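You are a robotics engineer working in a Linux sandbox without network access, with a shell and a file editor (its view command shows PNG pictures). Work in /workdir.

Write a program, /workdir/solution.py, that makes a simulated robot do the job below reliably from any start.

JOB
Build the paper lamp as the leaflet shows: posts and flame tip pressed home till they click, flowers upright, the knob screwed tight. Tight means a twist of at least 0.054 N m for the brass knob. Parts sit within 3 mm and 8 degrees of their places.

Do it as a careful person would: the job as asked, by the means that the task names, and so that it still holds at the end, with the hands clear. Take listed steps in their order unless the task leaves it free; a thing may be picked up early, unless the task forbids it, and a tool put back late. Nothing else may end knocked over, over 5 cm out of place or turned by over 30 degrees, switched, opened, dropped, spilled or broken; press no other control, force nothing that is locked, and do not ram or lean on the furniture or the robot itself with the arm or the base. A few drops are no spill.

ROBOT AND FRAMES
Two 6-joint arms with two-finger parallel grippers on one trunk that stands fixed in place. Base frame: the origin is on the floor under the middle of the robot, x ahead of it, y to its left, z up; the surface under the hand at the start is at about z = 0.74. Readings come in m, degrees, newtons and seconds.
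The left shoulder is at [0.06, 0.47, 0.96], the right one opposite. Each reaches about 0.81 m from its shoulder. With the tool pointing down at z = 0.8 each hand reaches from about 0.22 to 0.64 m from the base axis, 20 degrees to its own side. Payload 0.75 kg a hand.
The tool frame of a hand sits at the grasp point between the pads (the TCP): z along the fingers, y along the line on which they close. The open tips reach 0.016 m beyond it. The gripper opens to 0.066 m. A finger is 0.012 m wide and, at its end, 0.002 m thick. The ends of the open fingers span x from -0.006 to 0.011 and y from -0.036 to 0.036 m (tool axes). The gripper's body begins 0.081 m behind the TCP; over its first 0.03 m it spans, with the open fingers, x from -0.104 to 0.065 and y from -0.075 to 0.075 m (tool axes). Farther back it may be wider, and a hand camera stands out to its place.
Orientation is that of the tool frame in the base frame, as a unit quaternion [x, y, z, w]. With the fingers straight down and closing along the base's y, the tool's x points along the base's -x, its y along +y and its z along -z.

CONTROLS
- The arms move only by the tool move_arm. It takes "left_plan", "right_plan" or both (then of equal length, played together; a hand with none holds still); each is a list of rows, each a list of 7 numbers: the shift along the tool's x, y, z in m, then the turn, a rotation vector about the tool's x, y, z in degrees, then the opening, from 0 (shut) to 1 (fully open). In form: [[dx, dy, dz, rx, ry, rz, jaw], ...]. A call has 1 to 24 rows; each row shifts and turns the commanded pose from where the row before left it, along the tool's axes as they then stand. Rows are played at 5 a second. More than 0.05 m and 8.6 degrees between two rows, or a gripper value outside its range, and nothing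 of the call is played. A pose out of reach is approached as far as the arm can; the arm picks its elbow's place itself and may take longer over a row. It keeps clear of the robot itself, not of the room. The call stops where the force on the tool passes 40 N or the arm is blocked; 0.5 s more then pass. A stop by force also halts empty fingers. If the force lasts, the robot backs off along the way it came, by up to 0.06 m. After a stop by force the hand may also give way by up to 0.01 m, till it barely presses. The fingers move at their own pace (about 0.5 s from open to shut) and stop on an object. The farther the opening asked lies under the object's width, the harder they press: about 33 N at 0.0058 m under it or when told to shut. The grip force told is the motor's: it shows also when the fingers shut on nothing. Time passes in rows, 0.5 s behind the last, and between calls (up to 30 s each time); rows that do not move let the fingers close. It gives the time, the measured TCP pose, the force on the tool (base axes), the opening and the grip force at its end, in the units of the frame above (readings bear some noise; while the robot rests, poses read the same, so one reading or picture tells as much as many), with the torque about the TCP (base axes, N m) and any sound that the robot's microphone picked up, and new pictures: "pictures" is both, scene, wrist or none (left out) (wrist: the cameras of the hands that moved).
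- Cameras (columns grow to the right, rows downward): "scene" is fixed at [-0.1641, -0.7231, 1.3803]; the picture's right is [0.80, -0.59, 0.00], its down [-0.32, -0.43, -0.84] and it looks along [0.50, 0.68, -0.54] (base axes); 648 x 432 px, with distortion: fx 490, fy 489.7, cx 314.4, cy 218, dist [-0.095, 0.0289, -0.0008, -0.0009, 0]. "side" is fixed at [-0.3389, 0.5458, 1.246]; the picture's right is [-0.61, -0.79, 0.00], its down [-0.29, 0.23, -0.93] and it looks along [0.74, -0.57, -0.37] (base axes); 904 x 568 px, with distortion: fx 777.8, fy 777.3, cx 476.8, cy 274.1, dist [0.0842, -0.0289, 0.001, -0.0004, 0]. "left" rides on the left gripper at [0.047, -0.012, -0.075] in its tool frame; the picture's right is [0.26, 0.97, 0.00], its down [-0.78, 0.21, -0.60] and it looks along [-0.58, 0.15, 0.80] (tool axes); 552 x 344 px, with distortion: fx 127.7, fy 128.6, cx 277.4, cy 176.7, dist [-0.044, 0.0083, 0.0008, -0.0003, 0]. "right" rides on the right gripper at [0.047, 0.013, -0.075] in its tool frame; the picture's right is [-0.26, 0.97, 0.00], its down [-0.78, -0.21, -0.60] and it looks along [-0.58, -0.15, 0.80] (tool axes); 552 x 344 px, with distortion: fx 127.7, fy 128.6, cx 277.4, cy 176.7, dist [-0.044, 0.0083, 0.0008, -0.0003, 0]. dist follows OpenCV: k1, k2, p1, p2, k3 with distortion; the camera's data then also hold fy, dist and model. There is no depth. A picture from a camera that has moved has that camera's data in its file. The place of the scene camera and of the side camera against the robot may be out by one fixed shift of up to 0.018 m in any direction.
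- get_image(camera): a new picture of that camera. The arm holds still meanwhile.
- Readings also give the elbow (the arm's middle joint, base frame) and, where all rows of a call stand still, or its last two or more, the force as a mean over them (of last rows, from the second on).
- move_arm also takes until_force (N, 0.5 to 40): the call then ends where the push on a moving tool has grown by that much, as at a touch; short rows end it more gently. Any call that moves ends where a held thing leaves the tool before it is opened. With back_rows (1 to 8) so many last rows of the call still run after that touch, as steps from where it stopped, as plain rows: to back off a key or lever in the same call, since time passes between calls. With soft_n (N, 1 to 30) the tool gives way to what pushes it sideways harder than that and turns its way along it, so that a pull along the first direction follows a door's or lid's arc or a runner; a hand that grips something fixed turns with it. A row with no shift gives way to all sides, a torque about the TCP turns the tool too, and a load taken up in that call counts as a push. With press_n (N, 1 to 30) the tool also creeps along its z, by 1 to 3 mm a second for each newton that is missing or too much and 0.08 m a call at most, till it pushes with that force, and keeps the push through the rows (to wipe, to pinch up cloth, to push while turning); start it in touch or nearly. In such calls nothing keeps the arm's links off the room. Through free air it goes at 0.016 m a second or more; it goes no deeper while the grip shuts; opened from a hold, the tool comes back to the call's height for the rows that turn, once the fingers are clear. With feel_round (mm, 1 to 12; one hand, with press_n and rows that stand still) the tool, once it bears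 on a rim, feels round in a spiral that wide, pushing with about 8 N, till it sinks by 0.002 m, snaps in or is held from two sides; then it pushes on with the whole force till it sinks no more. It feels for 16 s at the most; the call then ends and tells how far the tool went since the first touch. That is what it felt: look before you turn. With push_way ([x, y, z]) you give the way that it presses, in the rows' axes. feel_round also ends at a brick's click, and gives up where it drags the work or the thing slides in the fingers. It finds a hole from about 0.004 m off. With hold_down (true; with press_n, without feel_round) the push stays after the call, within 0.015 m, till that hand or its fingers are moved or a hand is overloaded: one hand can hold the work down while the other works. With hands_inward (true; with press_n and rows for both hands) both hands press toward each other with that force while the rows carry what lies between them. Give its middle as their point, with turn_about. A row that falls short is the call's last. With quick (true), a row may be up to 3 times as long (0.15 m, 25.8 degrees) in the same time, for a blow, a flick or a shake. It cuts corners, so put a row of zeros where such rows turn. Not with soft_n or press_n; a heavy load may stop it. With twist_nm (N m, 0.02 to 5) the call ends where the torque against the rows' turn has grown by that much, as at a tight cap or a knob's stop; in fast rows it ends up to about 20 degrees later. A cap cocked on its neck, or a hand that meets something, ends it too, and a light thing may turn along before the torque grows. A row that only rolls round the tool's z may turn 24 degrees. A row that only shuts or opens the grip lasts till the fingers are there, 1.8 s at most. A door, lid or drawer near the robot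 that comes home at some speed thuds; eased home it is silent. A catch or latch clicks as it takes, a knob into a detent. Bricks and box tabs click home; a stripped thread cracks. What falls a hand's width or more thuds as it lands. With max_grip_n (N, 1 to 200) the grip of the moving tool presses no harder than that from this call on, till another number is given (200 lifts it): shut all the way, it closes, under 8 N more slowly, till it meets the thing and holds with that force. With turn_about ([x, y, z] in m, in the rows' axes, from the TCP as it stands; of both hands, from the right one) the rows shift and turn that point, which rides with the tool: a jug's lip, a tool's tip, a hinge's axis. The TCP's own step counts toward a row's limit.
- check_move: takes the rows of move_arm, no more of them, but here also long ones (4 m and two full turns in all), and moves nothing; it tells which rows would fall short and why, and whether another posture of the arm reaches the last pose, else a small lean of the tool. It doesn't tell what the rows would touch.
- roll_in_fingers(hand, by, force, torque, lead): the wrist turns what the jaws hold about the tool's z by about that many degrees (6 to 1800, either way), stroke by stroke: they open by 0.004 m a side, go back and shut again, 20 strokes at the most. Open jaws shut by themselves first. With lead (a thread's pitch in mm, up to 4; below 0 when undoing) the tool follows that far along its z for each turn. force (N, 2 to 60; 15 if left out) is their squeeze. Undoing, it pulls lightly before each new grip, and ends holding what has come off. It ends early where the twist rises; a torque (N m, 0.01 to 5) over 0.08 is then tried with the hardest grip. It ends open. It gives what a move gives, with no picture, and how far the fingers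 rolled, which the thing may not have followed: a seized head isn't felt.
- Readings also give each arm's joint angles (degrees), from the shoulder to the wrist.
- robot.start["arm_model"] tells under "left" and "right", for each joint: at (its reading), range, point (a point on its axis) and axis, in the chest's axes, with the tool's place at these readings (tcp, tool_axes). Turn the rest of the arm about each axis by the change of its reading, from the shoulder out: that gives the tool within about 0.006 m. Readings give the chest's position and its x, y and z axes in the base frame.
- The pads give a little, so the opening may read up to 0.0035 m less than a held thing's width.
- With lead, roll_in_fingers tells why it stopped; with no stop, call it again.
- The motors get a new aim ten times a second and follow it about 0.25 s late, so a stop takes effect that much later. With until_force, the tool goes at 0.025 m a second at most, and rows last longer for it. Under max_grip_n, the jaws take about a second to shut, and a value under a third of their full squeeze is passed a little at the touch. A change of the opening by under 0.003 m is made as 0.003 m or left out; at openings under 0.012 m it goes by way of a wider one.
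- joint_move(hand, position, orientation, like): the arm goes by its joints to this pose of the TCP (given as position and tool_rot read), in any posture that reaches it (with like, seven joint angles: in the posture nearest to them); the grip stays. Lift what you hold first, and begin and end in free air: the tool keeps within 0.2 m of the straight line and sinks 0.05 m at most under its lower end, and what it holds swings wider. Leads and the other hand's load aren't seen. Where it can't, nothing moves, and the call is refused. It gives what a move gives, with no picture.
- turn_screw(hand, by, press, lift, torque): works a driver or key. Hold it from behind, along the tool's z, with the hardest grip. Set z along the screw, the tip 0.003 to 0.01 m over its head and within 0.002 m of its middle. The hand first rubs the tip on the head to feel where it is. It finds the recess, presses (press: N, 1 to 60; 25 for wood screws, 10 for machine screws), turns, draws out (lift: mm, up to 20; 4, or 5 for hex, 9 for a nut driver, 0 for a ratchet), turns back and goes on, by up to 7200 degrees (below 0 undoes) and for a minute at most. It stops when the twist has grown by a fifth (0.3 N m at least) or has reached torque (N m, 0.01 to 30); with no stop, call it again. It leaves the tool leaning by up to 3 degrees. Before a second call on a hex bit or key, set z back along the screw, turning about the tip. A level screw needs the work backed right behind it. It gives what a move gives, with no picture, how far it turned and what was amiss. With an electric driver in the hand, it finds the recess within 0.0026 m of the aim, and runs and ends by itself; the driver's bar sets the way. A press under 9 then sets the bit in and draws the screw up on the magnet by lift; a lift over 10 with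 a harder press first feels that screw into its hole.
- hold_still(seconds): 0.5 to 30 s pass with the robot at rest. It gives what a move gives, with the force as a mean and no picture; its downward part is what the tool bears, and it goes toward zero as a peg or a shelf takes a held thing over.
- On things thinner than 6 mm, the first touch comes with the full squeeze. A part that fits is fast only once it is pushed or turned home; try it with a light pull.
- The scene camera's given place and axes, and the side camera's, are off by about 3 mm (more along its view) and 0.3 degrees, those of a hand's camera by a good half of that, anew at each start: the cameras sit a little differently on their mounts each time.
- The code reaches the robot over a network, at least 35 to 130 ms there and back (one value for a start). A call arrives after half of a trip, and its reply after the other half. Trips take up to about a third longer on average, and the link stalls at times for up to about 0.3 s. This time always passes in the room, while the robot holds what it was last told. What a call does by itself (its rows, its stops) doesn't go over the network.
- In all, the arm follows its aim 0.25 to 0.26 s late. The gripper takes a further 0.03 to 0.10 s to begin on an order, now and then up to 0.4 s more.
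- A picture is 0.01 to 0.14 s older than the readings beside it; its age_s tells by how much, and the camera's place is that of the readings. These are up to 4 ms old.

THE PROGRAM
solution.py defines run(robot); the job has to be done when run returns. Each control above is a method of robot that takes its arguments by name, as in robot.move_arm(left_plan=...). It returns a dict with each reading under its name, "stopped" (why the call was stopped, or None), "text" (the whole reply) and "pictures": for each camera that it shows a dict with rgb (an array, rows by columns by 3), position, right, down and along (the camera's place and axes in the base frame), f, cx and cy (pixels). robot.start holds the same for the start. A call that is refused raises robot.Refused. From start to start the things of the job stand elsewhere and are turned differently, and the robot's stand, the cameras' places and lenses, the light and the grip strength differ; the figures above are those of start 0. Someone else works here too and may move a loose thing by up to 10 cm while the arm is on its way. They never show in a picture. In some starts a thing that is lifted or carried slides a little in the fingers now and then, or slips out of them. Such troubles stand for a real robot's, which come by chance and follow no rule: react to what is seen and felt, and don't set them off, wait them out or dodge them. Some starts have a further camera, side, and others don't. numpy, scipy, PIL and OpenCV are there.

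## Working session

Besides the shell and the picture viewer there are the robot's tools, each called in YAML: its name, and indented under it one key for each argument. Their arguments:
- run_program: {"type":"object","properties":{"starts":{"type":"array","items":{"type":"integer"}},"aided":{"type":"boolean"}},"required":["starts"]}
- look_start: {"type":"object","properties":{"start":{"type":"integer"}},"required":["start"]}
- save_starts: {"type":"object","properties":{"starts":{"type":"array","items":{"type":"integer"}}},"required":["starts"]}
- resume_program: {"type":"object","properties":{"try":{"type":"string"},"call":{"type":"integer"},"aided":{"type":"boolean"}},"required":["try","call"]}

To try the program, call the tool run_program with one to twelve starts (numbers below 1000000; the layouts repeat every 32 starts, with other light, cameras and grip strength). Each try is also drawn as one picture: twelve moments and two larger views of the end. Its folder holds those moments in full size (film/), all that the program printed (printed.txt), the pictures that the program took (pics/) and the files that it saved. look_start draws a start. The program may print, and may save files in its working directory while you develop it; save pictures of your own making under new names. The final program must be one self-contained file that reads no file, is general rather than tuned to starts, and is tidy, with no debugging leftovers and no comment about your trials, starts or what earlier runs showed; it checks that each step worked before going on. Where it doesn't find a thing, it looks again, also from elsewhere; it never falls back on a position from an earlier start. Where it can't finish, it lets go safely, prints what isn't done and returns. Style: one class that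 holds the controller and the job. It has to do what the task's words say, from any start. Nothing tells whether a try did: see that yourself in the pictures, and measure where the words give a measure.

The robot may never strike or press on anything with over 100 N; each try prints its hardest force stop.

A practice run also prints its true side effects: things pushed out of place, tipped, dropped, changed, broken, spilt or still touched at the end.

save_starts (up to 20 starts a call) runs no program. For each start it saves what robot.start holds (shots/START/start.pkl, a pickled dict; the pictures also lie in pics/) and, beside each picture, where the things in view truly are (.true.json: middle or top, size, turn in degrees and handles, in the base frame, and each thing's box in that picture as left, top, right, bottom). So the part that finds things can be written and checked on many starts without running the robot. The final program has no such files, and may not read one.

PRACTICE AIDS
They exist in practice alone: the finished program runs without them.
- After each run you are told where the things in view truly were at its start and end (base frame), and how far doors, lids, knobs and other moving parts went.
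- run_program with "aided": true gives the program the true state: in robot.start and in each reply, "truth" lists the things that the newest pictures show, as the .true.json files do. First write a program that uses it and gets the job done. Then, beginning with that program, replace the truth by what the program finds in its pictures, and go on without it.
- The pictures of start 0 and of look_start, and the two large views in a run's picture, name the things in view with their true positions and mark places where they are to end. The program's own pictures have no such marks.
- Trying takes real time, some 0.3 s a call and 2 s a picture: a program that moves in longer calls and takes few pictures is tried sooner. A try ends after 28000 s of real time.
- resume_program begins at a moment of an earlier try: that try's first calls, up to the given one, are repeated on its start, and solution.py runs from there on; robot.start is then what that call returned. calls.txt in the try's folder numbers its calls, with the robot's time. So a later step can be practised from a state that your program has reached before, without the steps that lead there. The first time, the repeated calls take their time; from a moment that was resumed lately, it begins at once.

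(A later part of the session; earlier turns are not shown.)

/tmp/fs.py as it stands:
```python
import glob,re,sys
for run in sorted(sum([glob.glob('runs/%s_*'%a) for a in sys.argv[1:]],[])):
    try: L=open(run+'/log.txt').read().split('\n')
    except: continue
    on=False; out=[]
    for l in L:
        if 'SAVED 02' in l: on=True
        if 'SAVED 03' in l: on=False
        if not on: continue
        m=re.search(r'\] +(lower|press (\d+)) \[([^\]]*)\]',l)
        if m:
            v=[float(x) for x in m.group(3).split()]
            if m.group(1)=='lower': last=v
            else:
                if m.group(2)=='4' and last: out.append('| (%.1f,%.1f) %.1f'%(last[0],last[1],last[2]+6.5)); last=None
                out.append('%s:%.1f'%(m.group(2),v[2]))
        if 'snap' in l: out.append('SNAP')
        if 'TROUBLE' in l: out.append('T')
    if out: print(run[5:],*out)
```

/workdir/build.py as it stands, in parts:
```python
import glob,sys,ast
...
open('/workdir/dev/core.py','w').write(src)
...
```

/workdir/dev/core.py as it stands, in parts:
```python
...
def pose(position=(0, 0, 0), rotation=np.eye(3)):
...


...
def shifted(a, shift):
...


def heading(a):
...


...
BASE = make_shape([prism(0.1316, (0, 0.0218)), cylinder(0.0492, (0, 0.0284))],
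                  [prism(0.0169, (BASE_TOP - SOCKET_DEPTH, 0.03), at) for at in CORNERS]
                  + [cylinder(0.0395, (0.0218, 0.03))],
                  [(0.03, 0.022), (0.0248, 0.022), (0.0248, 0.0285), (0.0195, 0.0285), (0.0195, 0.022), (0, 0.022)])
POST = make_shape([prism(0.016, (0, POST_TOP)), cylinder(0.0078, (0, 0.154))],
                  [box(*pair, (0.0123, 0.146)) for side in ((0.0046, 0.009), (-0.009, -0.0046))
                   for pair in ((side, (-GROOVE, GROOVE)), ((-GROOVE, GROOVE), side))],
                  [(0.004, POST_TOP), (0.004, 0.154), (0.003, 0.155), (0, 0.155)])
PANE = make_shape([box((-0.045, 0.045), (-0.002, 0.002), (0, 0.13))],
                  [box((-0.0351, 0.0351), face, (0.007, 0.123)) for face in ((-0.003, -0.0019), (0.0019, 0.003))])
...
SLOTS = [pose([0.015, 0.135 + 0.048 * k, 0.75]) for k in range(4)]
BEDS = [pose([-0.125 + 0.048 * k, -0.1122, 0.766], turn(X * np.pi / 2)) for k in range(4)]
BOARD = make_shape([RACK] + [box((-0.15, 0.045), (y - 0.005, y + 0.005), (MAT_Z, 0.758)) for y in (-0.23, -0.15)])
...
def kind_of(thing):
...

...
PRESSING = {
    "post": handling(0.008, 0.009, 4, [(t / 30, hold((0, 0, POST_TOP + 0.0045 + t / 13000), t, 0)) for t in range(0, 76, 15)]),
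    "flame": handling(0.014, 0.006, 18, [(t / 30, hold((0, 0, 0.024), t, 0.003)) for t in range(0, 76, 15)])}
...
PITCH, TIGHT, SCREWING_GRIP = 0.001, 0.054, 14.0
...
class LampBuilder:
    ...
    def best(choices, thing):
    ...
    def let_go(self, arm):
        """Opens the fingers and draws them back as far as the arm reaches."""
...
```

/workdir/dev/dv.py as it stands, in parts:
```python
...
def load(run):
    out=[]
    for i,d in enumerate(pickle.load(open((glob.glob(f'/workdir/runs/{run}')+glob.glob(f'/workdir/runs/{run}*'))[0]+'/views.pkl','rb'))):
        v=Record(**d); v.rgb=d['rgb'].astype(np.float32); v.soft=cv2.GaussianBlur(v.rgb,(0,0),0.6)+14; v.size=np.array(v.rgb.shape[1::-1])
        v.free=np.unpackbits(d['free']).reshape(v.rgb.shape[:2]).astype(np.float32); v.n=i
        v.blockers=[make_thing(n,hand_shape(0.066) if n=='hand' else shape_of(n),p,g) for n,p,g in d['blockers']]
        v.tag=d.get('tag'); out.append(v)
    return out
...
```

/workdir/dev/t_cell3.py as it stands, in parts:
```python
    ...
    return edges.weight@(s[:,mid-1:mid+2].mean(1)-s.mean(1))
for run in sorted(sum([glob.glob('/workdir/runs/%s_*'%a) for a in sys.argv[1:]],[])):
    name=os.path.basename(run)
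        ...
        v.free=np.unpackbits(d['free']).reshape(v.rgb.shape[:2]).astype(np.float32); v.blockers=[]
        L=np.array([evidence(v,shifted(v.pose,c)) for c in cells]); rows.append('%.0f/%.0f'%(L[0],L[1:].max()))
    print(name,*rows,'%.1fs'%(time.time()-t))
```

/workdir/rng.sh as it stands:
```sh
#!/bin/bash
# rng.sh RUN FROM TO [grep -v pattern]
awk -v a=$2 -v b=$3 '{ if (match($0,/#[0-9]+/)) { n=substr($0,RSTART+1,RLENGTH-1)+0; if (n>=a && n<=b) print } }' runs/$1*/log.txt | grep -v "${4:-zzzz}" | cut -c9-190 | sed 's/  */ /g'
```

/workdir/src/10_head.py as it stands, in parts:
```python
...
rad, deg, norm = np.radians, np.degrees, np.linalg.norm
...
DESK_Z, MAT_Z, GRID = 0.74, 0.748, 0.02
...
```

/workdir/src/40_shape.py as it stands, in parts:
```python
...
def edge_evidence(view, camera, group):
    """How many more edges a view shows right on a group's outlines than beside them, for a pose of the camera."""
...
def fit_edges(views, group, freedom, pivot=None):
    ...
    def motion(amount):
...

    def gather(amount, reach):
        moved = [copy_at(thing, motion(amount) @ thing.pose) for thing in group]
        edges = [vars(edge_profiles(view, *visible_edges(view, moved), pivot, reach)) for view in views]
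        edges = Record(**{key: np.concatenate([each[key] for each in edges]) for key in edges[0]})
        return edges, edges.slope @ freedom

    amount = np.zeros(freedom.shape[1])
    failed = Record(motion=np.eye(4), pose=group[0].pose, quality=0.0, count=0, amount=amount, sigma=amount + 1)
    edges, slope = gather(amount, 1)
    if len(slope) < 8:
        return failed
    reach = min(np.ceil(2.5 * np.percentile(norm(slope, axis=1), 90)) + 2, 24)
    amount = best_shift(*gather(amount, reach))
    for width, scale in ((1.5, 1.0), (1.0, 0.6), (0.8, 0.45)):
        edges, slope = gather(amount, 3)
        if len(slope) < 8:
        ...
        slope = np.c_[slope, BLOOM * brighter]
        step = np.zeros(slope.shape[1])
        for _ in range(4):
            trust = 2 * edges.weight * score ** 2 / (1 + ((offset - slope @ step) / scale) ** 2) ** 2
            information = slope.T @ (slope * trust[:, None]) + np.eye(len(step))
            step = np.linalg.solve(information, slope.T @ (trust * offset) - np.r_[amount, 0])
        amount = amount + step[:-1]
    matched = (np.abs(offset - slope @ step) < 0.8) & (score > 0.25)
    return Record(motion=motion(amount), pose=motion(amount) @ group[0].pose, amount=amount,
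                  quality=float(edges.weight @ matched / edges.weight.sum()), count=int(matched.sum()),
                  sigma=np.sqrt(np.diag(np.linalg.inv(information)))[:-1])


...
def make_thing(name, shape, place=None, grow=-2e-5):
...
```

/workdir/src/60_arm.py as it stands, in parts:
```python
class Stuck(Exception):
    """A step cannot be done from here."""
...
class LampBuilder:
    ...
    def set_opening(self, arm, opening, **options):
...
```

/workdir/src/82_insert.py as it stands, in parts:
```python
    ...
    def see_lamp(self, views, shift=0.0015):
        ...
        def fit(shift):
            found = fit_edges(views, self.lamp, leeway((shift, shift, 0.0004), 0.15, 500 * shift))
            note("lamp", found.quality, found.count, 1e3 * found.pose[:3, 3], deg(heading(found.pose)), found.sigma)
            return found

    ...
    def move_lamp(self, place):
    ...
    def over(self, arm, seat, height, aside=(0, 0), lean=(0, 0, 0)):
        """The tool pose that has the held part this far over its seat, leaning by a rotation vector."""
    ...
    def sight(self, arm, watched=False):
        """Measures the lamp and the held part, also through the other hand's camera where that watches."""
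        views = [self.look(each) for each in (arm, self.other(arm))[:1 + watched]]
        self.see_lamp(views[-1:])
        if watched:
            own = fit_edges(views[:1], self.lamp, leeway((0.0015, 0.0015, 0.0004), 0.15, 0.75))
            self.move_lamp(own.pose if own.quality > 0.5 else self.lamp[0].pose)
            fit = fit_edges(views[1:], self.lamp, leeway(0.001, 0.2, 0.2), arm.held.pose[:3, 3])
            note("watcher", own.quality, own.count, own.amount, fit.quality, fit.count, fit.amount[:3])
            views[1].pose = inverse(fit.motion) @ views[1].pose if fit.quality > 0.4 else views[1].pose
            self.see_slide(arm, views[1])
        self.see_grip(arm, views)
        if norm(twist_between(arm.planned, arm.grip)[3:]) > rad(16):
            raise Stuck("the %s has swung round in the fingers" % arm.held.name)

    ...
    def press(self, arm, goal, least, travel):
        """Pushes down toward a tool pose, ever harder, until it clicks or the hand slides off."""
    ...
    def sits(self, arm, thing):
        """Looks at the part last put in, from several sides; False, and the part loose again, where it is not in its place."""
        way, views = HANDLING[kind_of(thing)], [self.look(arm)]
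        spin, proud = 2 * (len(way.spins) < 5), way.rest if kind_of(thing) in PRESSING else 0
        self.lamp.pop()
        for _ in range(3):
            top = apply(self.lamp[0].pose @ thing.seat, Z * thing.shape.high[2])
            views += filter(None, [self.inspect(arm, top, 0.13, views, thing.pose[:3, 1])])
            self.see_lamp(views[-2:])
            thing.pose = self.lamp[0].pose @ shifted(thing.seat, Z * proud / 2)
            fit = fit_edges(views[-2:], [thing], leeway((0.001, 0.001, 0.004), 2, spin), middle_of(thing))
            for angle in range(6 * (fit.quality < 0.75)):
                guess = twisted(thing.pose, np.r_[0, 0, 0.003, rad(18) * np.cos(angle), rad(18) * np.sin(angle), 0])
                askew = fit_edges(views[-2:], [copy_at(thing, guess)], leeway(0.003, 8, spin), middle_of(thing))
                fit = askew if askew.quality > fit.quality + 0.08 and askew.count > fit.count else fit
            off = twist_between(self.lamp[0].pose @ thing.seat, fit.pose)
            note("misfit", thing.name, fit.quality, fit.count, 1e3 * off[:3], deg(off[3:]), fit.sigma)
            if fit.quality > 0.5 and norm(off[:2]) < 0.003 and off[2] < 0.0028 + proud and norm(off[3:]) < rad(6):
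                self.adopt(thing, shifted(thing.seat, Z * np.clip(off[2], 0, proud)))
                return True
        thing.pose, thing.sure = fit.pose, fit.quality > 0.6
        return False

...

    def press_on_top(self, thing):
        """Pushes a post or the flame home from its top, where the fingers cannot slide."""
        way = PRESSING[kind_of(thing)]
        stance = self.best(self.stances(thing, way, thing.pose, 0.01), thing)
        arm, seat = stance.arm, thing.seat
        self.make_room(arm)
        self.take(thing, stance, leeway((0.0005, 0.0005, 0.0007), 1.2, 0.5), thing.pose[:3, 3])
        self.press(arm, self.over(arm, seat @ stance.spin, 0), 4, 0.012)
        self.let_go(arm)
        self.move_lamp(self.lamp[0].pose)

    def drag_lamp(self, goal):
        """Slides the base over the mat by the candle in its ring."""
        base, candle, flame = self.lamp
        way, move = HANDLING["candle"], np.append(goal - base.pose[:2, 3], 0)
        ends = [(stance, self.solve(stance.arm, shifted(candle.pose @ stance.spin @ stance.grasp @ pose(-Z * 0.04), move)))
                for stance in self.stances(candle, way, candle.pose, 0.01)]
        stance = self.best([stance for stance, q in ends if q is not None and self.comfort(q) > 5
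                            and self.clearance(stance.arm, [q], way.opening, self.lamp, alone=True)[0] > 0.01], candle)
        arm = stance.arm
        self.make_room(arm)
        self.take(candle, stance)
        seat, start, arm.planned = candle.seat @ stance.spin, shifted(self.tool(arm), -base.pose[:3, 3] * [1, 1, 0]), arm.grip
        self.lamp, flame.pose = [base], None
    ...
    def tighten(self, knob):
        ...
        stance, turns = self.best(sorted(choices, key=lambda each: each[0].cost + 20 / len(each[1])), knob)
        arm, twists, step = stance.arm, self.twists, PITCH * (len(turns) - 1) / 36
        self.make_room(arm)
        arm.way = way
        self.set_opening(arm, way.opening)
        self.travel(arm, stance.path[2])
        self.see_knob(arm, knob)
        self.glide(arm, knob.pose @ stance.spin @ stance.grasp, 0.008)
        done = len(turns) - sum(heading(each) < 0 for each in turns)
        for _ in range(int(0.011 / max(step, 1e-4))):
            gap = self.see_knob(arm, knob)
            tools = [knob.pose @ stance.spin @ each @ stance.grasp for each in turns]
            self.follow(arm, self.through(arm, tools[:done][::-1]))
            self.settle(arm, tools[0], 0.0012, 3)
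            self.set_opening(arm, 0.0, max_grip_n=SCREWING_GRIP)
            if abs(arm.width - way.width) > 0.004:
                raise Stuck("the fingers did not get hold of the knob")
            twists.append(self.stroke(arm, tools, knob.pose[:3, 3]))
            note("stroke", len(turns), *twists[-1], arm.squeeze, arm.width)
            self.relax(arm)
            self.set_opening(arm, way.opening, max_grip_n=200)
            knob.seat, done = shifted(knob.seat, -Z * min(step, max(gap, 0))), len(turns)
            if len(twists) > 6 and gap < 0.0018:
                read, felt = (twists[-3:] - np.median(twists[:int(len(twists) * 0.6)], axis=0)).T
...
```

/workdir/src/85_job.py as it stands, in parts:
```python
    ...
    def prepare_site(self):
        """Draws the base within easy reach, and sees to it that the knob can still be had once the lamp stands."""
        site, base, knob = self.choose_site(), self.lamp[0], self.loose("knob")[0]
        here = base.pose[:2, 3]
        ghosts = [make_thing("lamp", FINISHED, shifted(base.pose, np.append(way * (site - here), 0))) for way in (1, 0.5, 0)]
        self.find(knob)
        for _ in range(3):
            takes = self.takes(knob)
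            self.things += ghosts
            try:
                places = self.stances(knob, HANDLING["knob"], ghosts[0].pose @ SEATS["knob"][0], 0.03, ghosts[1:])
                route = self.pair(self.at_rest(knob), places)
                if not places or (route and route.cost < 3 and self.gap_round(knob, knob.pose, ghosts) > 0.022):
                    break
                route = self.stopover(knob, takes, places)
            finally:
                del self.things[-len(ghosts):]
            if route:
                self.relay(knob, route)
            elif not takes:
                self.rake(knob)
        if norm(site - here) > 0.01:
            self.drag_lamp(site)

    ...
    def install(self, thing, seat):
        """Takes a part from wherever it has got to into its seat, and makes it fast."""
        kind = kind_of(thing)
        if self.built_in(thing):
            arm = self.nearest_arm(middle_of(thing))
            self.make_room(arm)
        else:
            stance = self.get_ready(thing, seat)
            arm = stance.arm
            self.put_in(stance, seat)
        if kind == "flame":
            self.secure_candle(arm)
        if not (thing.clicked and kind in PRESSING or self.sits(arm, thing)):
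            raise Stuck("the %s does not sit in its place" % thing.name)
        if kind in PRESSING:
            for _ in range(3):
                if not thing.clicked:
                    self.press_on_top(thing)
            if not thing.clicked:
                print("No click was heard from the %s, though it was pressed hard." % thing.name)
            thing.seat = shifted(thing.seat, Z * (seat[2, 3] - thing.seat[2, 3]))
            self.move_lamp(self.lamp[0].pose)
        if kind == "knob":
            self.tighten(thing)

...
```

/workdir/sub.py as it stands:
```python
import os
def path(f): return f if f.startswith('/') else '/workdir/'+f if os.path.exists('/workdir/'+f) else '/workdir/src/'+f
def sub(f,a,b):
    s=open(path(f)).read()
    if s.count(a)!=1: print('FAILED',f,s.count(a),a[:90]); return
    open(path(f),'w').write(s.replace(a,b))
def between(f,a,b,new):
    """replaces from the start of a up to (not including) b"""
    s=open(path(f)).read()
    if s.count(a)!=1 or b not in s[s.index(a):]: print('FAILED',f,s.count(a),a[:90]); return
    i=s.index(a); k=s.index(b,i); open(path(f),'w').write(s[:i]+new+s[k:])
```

```bash
cd /workdir && grep -l "No click" runs/*/printed.txt; python3 /tmp/fs.py 038 034 | cut -c1-260; ./rng.sh 038_start23 30 130 " look " | head -60
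```

```text
runs/037_start36/printed.txt
034_start36 | (0.3,1.3) 9.0 4:9.0 7:8.7 9:8.6 | (1.8,0.9) 12.6 4:12.2 7:11.2 9:10.1 | (0.7,2.0) 11.3 4:10.4 7:10.2 9:10.2 | (0.6,1.6) 10.7 4:10.6 7:10.4 9:10.3 | (-0.8,0.3) 10.6 4:10.6 7:10.5 9:10.5 | (-0.3,-0.7) 9.9 4:9.7 7:9.7 9:9.7 | (0.6,-2.3) 10.7 4:10.4 
034_start40 | (0.9,0.6) 8.3 4:6.9 10:4.7 SNAP 13:0.5
034_start41 T T T T T T
034_start42 | (-0.2,1.3) 8.5 4:7.9 7:7.0 10:5.8 13:4.8 16:4.9 SNAP 19:0.8
034_start46 | (0.6,-0.3) 8.5 4:8.1 7:7.0 10:6.5 13:5.4 16:6.2 19:4.6 SNAP 22:0.9
034_start9 | (0.4,-0.8) 8.7 4:8.1 7:7.5 10:6.6 13:5.8 16:5.0 19:5.1 SNAP 22:0.5
038_start20 | (3.5,0.5) 9.3 4:9.2 7:10.0 9:8.9 | (1.1,-1.6) 8.4 4:7.4 10:5.2 SNAP 13:1.2
038_start22 | (-0.2,1.2) 8.1 4:7.0 10:4.1 SNAP 13:0.1
038_start23 T | (-0.2,-0.2) 7.7 4:7.4 7:5.6 10:4.3 13:4.2 SNAP 16:-0.1
038_start24 | (-0.3,0.5) 8.1 4:7.8 7:6.5 10:5.3 13:4.8 SNAP 16:0.3
038_start25 | (-0.1,-0.6) 8.0 4:7.6 7:6.0 10:4.8 13:4.2 16:3.4 SNAP 19:-0.8
038_start41 | (0.8,-0.4) 8.3 4:7.4 10:6.0 13:4.5 16:4.0 19:3.6 SNAP 22:-0.3
#32] found lid 0.9 0.8 [ 9.68 -382.67 758.15]
#32] found candle 0.88 0.64 [-106.64 29.43 772.03]
#32] found flame 0.99 0.83 [-128.90 251.17 758.10]
#32] found knob 0.67 0.8 [ 5.86 351.60 757.51]
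#32] lamp 0.89 3354 [ 0.46 0.48 747.90] 0.0328 [ 0.02 0.02 0.17 0.39 0.47 0.04]
#40] confirm candle 0.86 0.54 [-0.26 -0.25 0.47]
#40] route candle 0.36 right right 30.0 30.0
#44] take candle 0.95 206 [ 0.25 0.79 -0.14]
#47] gripped 0.0362 31.2 [ 1.01 0.45 0.12]
#49] grip 0.75 0.85 [ 0.35 -0.18 0.73]
#52] lamp 0.85 397 [ 0.49 0.44 747.74] 0.31 [ 0.06 0.05 0.32 0.77 0.73 0.13]
#52] grip 0.72 0.81 [ 0.46 -0.16 0.69]
#54] lower [-1.52 -1.37 -0.16] [-1.3, -1.1, 2.4]
#55] lamp 0.82 366 [ 0.26 0.33 747.84] 0.094 [ 0.05 0.05 0.34 0.78 0.74 0.10]
#55] grip 0.81 0.81 [ 0.56 -0.18 0.53]
#57] lower [-0.38 0.48 2.53] [-2.4, -3.4, 4.5]
#58] slide [ 0.38 0.35 2.62] [-11.8, -10.3, 0.8]
#60] righted [ 0.55 -0.28 -0.20] [13.2, 12.5, -5.4]
#61] lamp 0.82 354 [ 0.59 0.23 747.95] -0.16 [ 0.04 0.04 0.26 0.70 0.74 0.11]
#61] grip 0.73 0.83 [ 0.04 -0.07 0.47]
#62] in [ 0.01 -0.38 -0.55]
#69] lamp 0.85 912 [ 0.51 0.24 747.70] -0.0403 [ 0.05 0.04 0.27 0.66 0.63 0.10]
#69] misfit candle 0.8 283 [-0.88 -0.61 -0.09] [-0.52 -0.15 0.00] [ 0.18 0.10 0.06 0.20 0.30]
#69] SAVED 02 69
#77] confirm flame 0.98 0.77 [ 2.35 2.46 -1.08]
#77] relay flame [-99.88 98.73 755.98] 1.74 1.24
#81] take flame 1.0 63 [-0.15 0.10 -0.02]
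#87] gripped 0.0342 31.3 [ 0.03 2.32 -1.01]
#89] grip 0.93 0.93 [ 0.86 0.43 -0.06]
#92] grip 0.83 0.83 [ 0.68 0.31 -0.01]
#103] confirm flame 1.0 0.83 [-0.19 0.73 -0.26]
#103] route flame 1.77 right right 50.0 50.0
#111] take flame 0.0 0 [ 0.01 0.01 0.00]
#111] TROUBLE the flame is not where it was
#121] confirm flame 0.0 0.0 [-0.02 0.05 -0.03]
#129] sighting flame 0.91 0.68 [-50.59 159.67 755.33]
```

```bash
cd /workdir && cat > /tmp/p.py <<'EOF'
from sub import sub,between
sub('82_insert.py', '''    def press_on_top(self, thing):
        """Pushes a post or the flame home from its top, where the fingers cannot slide."""
        way = PRESSING[kind_of(thing)]
        stance = self.best(self.stances(thing, way, thing.pose, 0.01), thing)
''', '''    def press_on_top(self, thing, shun=None):
        """Pushes a post or the flame home from its top, where the fingers cannot slide; gives the arm that did it."""
        stances = self.stances(thing, PRESSING[kind_of(thing)], thing.pose, 0.01)
        stance = self.best(sorted(stances, key=lambda each: each.cost + 2 * (each.arm is shun)), thing)
''')
sub('82_insert.py', '''        self.press(arm, self.over(arm, seat @ stance.spin, 0), 4, 0.012)
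        self.let_go(arm)
        self.move_lamp(self.lamp[0].pose)
''', '''        self.press(arm, self.over(arm, seat @ stance.spin, 0), 4, 0.012)
        self.let_go(arm)
        self.move_lamp(self.lamp[0].pose)
        return arm

    def press_home(self, thing, seat):
        """Presses a part till it clicks, from either side; without a click it has to be seen to be home."""
        arm = None
        for _ in range(4):
            if not thing.clicked:
                arm = self.press_on_top(thing, arm)
        thing.seat = shifted(thing.seat, Z * (seat[2, 3] - thing.seat[2, 3]))
        self.move_lamp(self.lamp[0].pose)
        if not (thing.clicked or self.sits(arm, thing) and thing.seat[2, 3] - seat[2, 3] < 0.001):
            raise Stuck("the %s does not click home" % thing.name)
''')
between('85_job.py', '''            for _ in range(3):
                if not thing.clicked:''', '''        if kind == "knob":''', '''            self.press_home(thing, seat)
''')
sub('82_insert.py', '''        done = len(turns) - sum(heading(each) < 0 for each in turns)
''', '''        done, seated = len(turns) - sum(heading(each) < 0 for each in turns), 0
''')
sub('82_insert.py', '''            self.set_opening(arm, 0.0, max_grip_n=SCREWING_GRIP)
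''', '''            seated += gap < 0.0012
            self.set_opening(arm, 0.0, max_grip_n=SCREWING_GRIP + min(max(seated - 6, 0), 6))
''')
sub('82_insert.py', ', fit.sigma)\n            if fit.quality > 0.5 and norm', ')\n            if fit.quality > 0.5 and norm')
sub('82_insert.py', 'deg(heading(found.pose)), found.sigma)', 'deg(heading(found.pose)))')
sub('82_insert.py', 'own.count, own.amount, fit.quality, fit.count, fit.amount[:3])', 'own.count, fit.quality, fit.count, 1e3 * fit.motion[:3, 3])')
sub('40_shape.py', ', count=0, amount=amount, sigma=amount + 1)', ', count=0)')
sub('40_shape.py', '''pose=motion(amount) @ group[0].pose, amount=amount,
                  quality=float(edges.weight @ matched / edges.weight.sum()), count=int(matched.sum()),
                  sigma=np.sqrt(np.diag(np.linalg.inv(information)))[:-1])''', '''pose=motion(amount) @ group[0].pose,
                  quality=float(edges.weight @ matched / edges.weight.sum()), count=int(matched.sum()))''')
EOF
PYTHONPATH=/workdir python3 /tmp/p.py; grep -n "sigma\|\.amount" src/*.py; sed -n '/def install/,/def secure_candle/p' src/85_job.py; python3 build.py full; cd dev; cat > t_cell4.py <<'EOF'
from dv import *
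import os
kit=[make_thing('board',BOARD,np.eye(4)),make_thing('base',BASE,pose(Z*MAT_Z))]+[make_thing('pane %d'%k,PANE,s) for k,s in enumerate(SLOTS)]+[make_thing('post %d'%k,POST,s) for k,s in enumerate(BEDS)]
steps=(0,1,-1,2,-2,3,-3,4,-4)
for run in sorted(sum([glob.glob('/workdir/runs/%s_*'%a) for a in sys.argv[1:]],[])):
    D=pickle.load(open(run+'/views.pkl','rb'))[:10]; rows=[]
    for d in (D[0],D[5]):
        v=Record(**d); v.rgb=d['rgb'].astype(np.float32); v.soft=cv2.GaussianBlur(v.rgb,(0,0),0.6)+14; v.size=np.array(v.rgb.shape[1::-1])
        v.free=np.unpackbits(d['free']).reshape(v.rgb.shape[:2]).astype(np.float32); v.blockers=[]
        L=np.array([edge_evidence(v,shifted(v.pose,GRID*np.array([i,j,0])),kit) for i in steps for j in steps]); rows.append('%.0f/%.0f'%(L[0],L[1:].max()))
    print(os.path.basename(run)[9:],*rows,end=' | ')
EOF
python3 t_cell4.py 038 034 033
```

```text
    def install(self, thing, seat):
        """Takes a part from wherever it has got to into its seat, and makes it fast."""
        kind = kind_of(thing)
        if self.built_in(thing):
            arm = self.nearest_arm(middle_of(thing))
            self.make_room(arm)
        else:
            stance = self.get_ready(thing, seat)
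            arm = stance.arm
            self.put_in(stance, seat)
        if kind == "flame":
            self.secure_candle(arm)
        if not (thing.clicked and kind in PRESSING or self.sits(arm, thing)):
            raise Stuck("the %s does not sit in its place" % thing.name)
        if kind in PRESSING:
            self.press_home(thing, seat)
        if kind == "knob":
            self.tighten(thing)

    def secure_candle(self, arm):
18 300/162 119/28 | 33 225/92 162/60 | 35 203/85 86/36 | 36 316/137 137/39 | 39 291/105 106/48 | 41 206/94 141/66 | 51 314/122 95/40 | 9 243/111 102/48 | 36 311/139 140/40 | 40 194/94 103/50 | 41 204/94 141/66 | 42 195/72 188/56 | 46 219/113 79/43 | 9 240/111 103/50 | 20 216/81 109/40 | 21 236/124 104/33 | 22 230/93 122/51 | 23 289/116 117/42 | 24 241/103 112/42 | 25 216/94 87/38 | 41 206/91 138/60 | 
```

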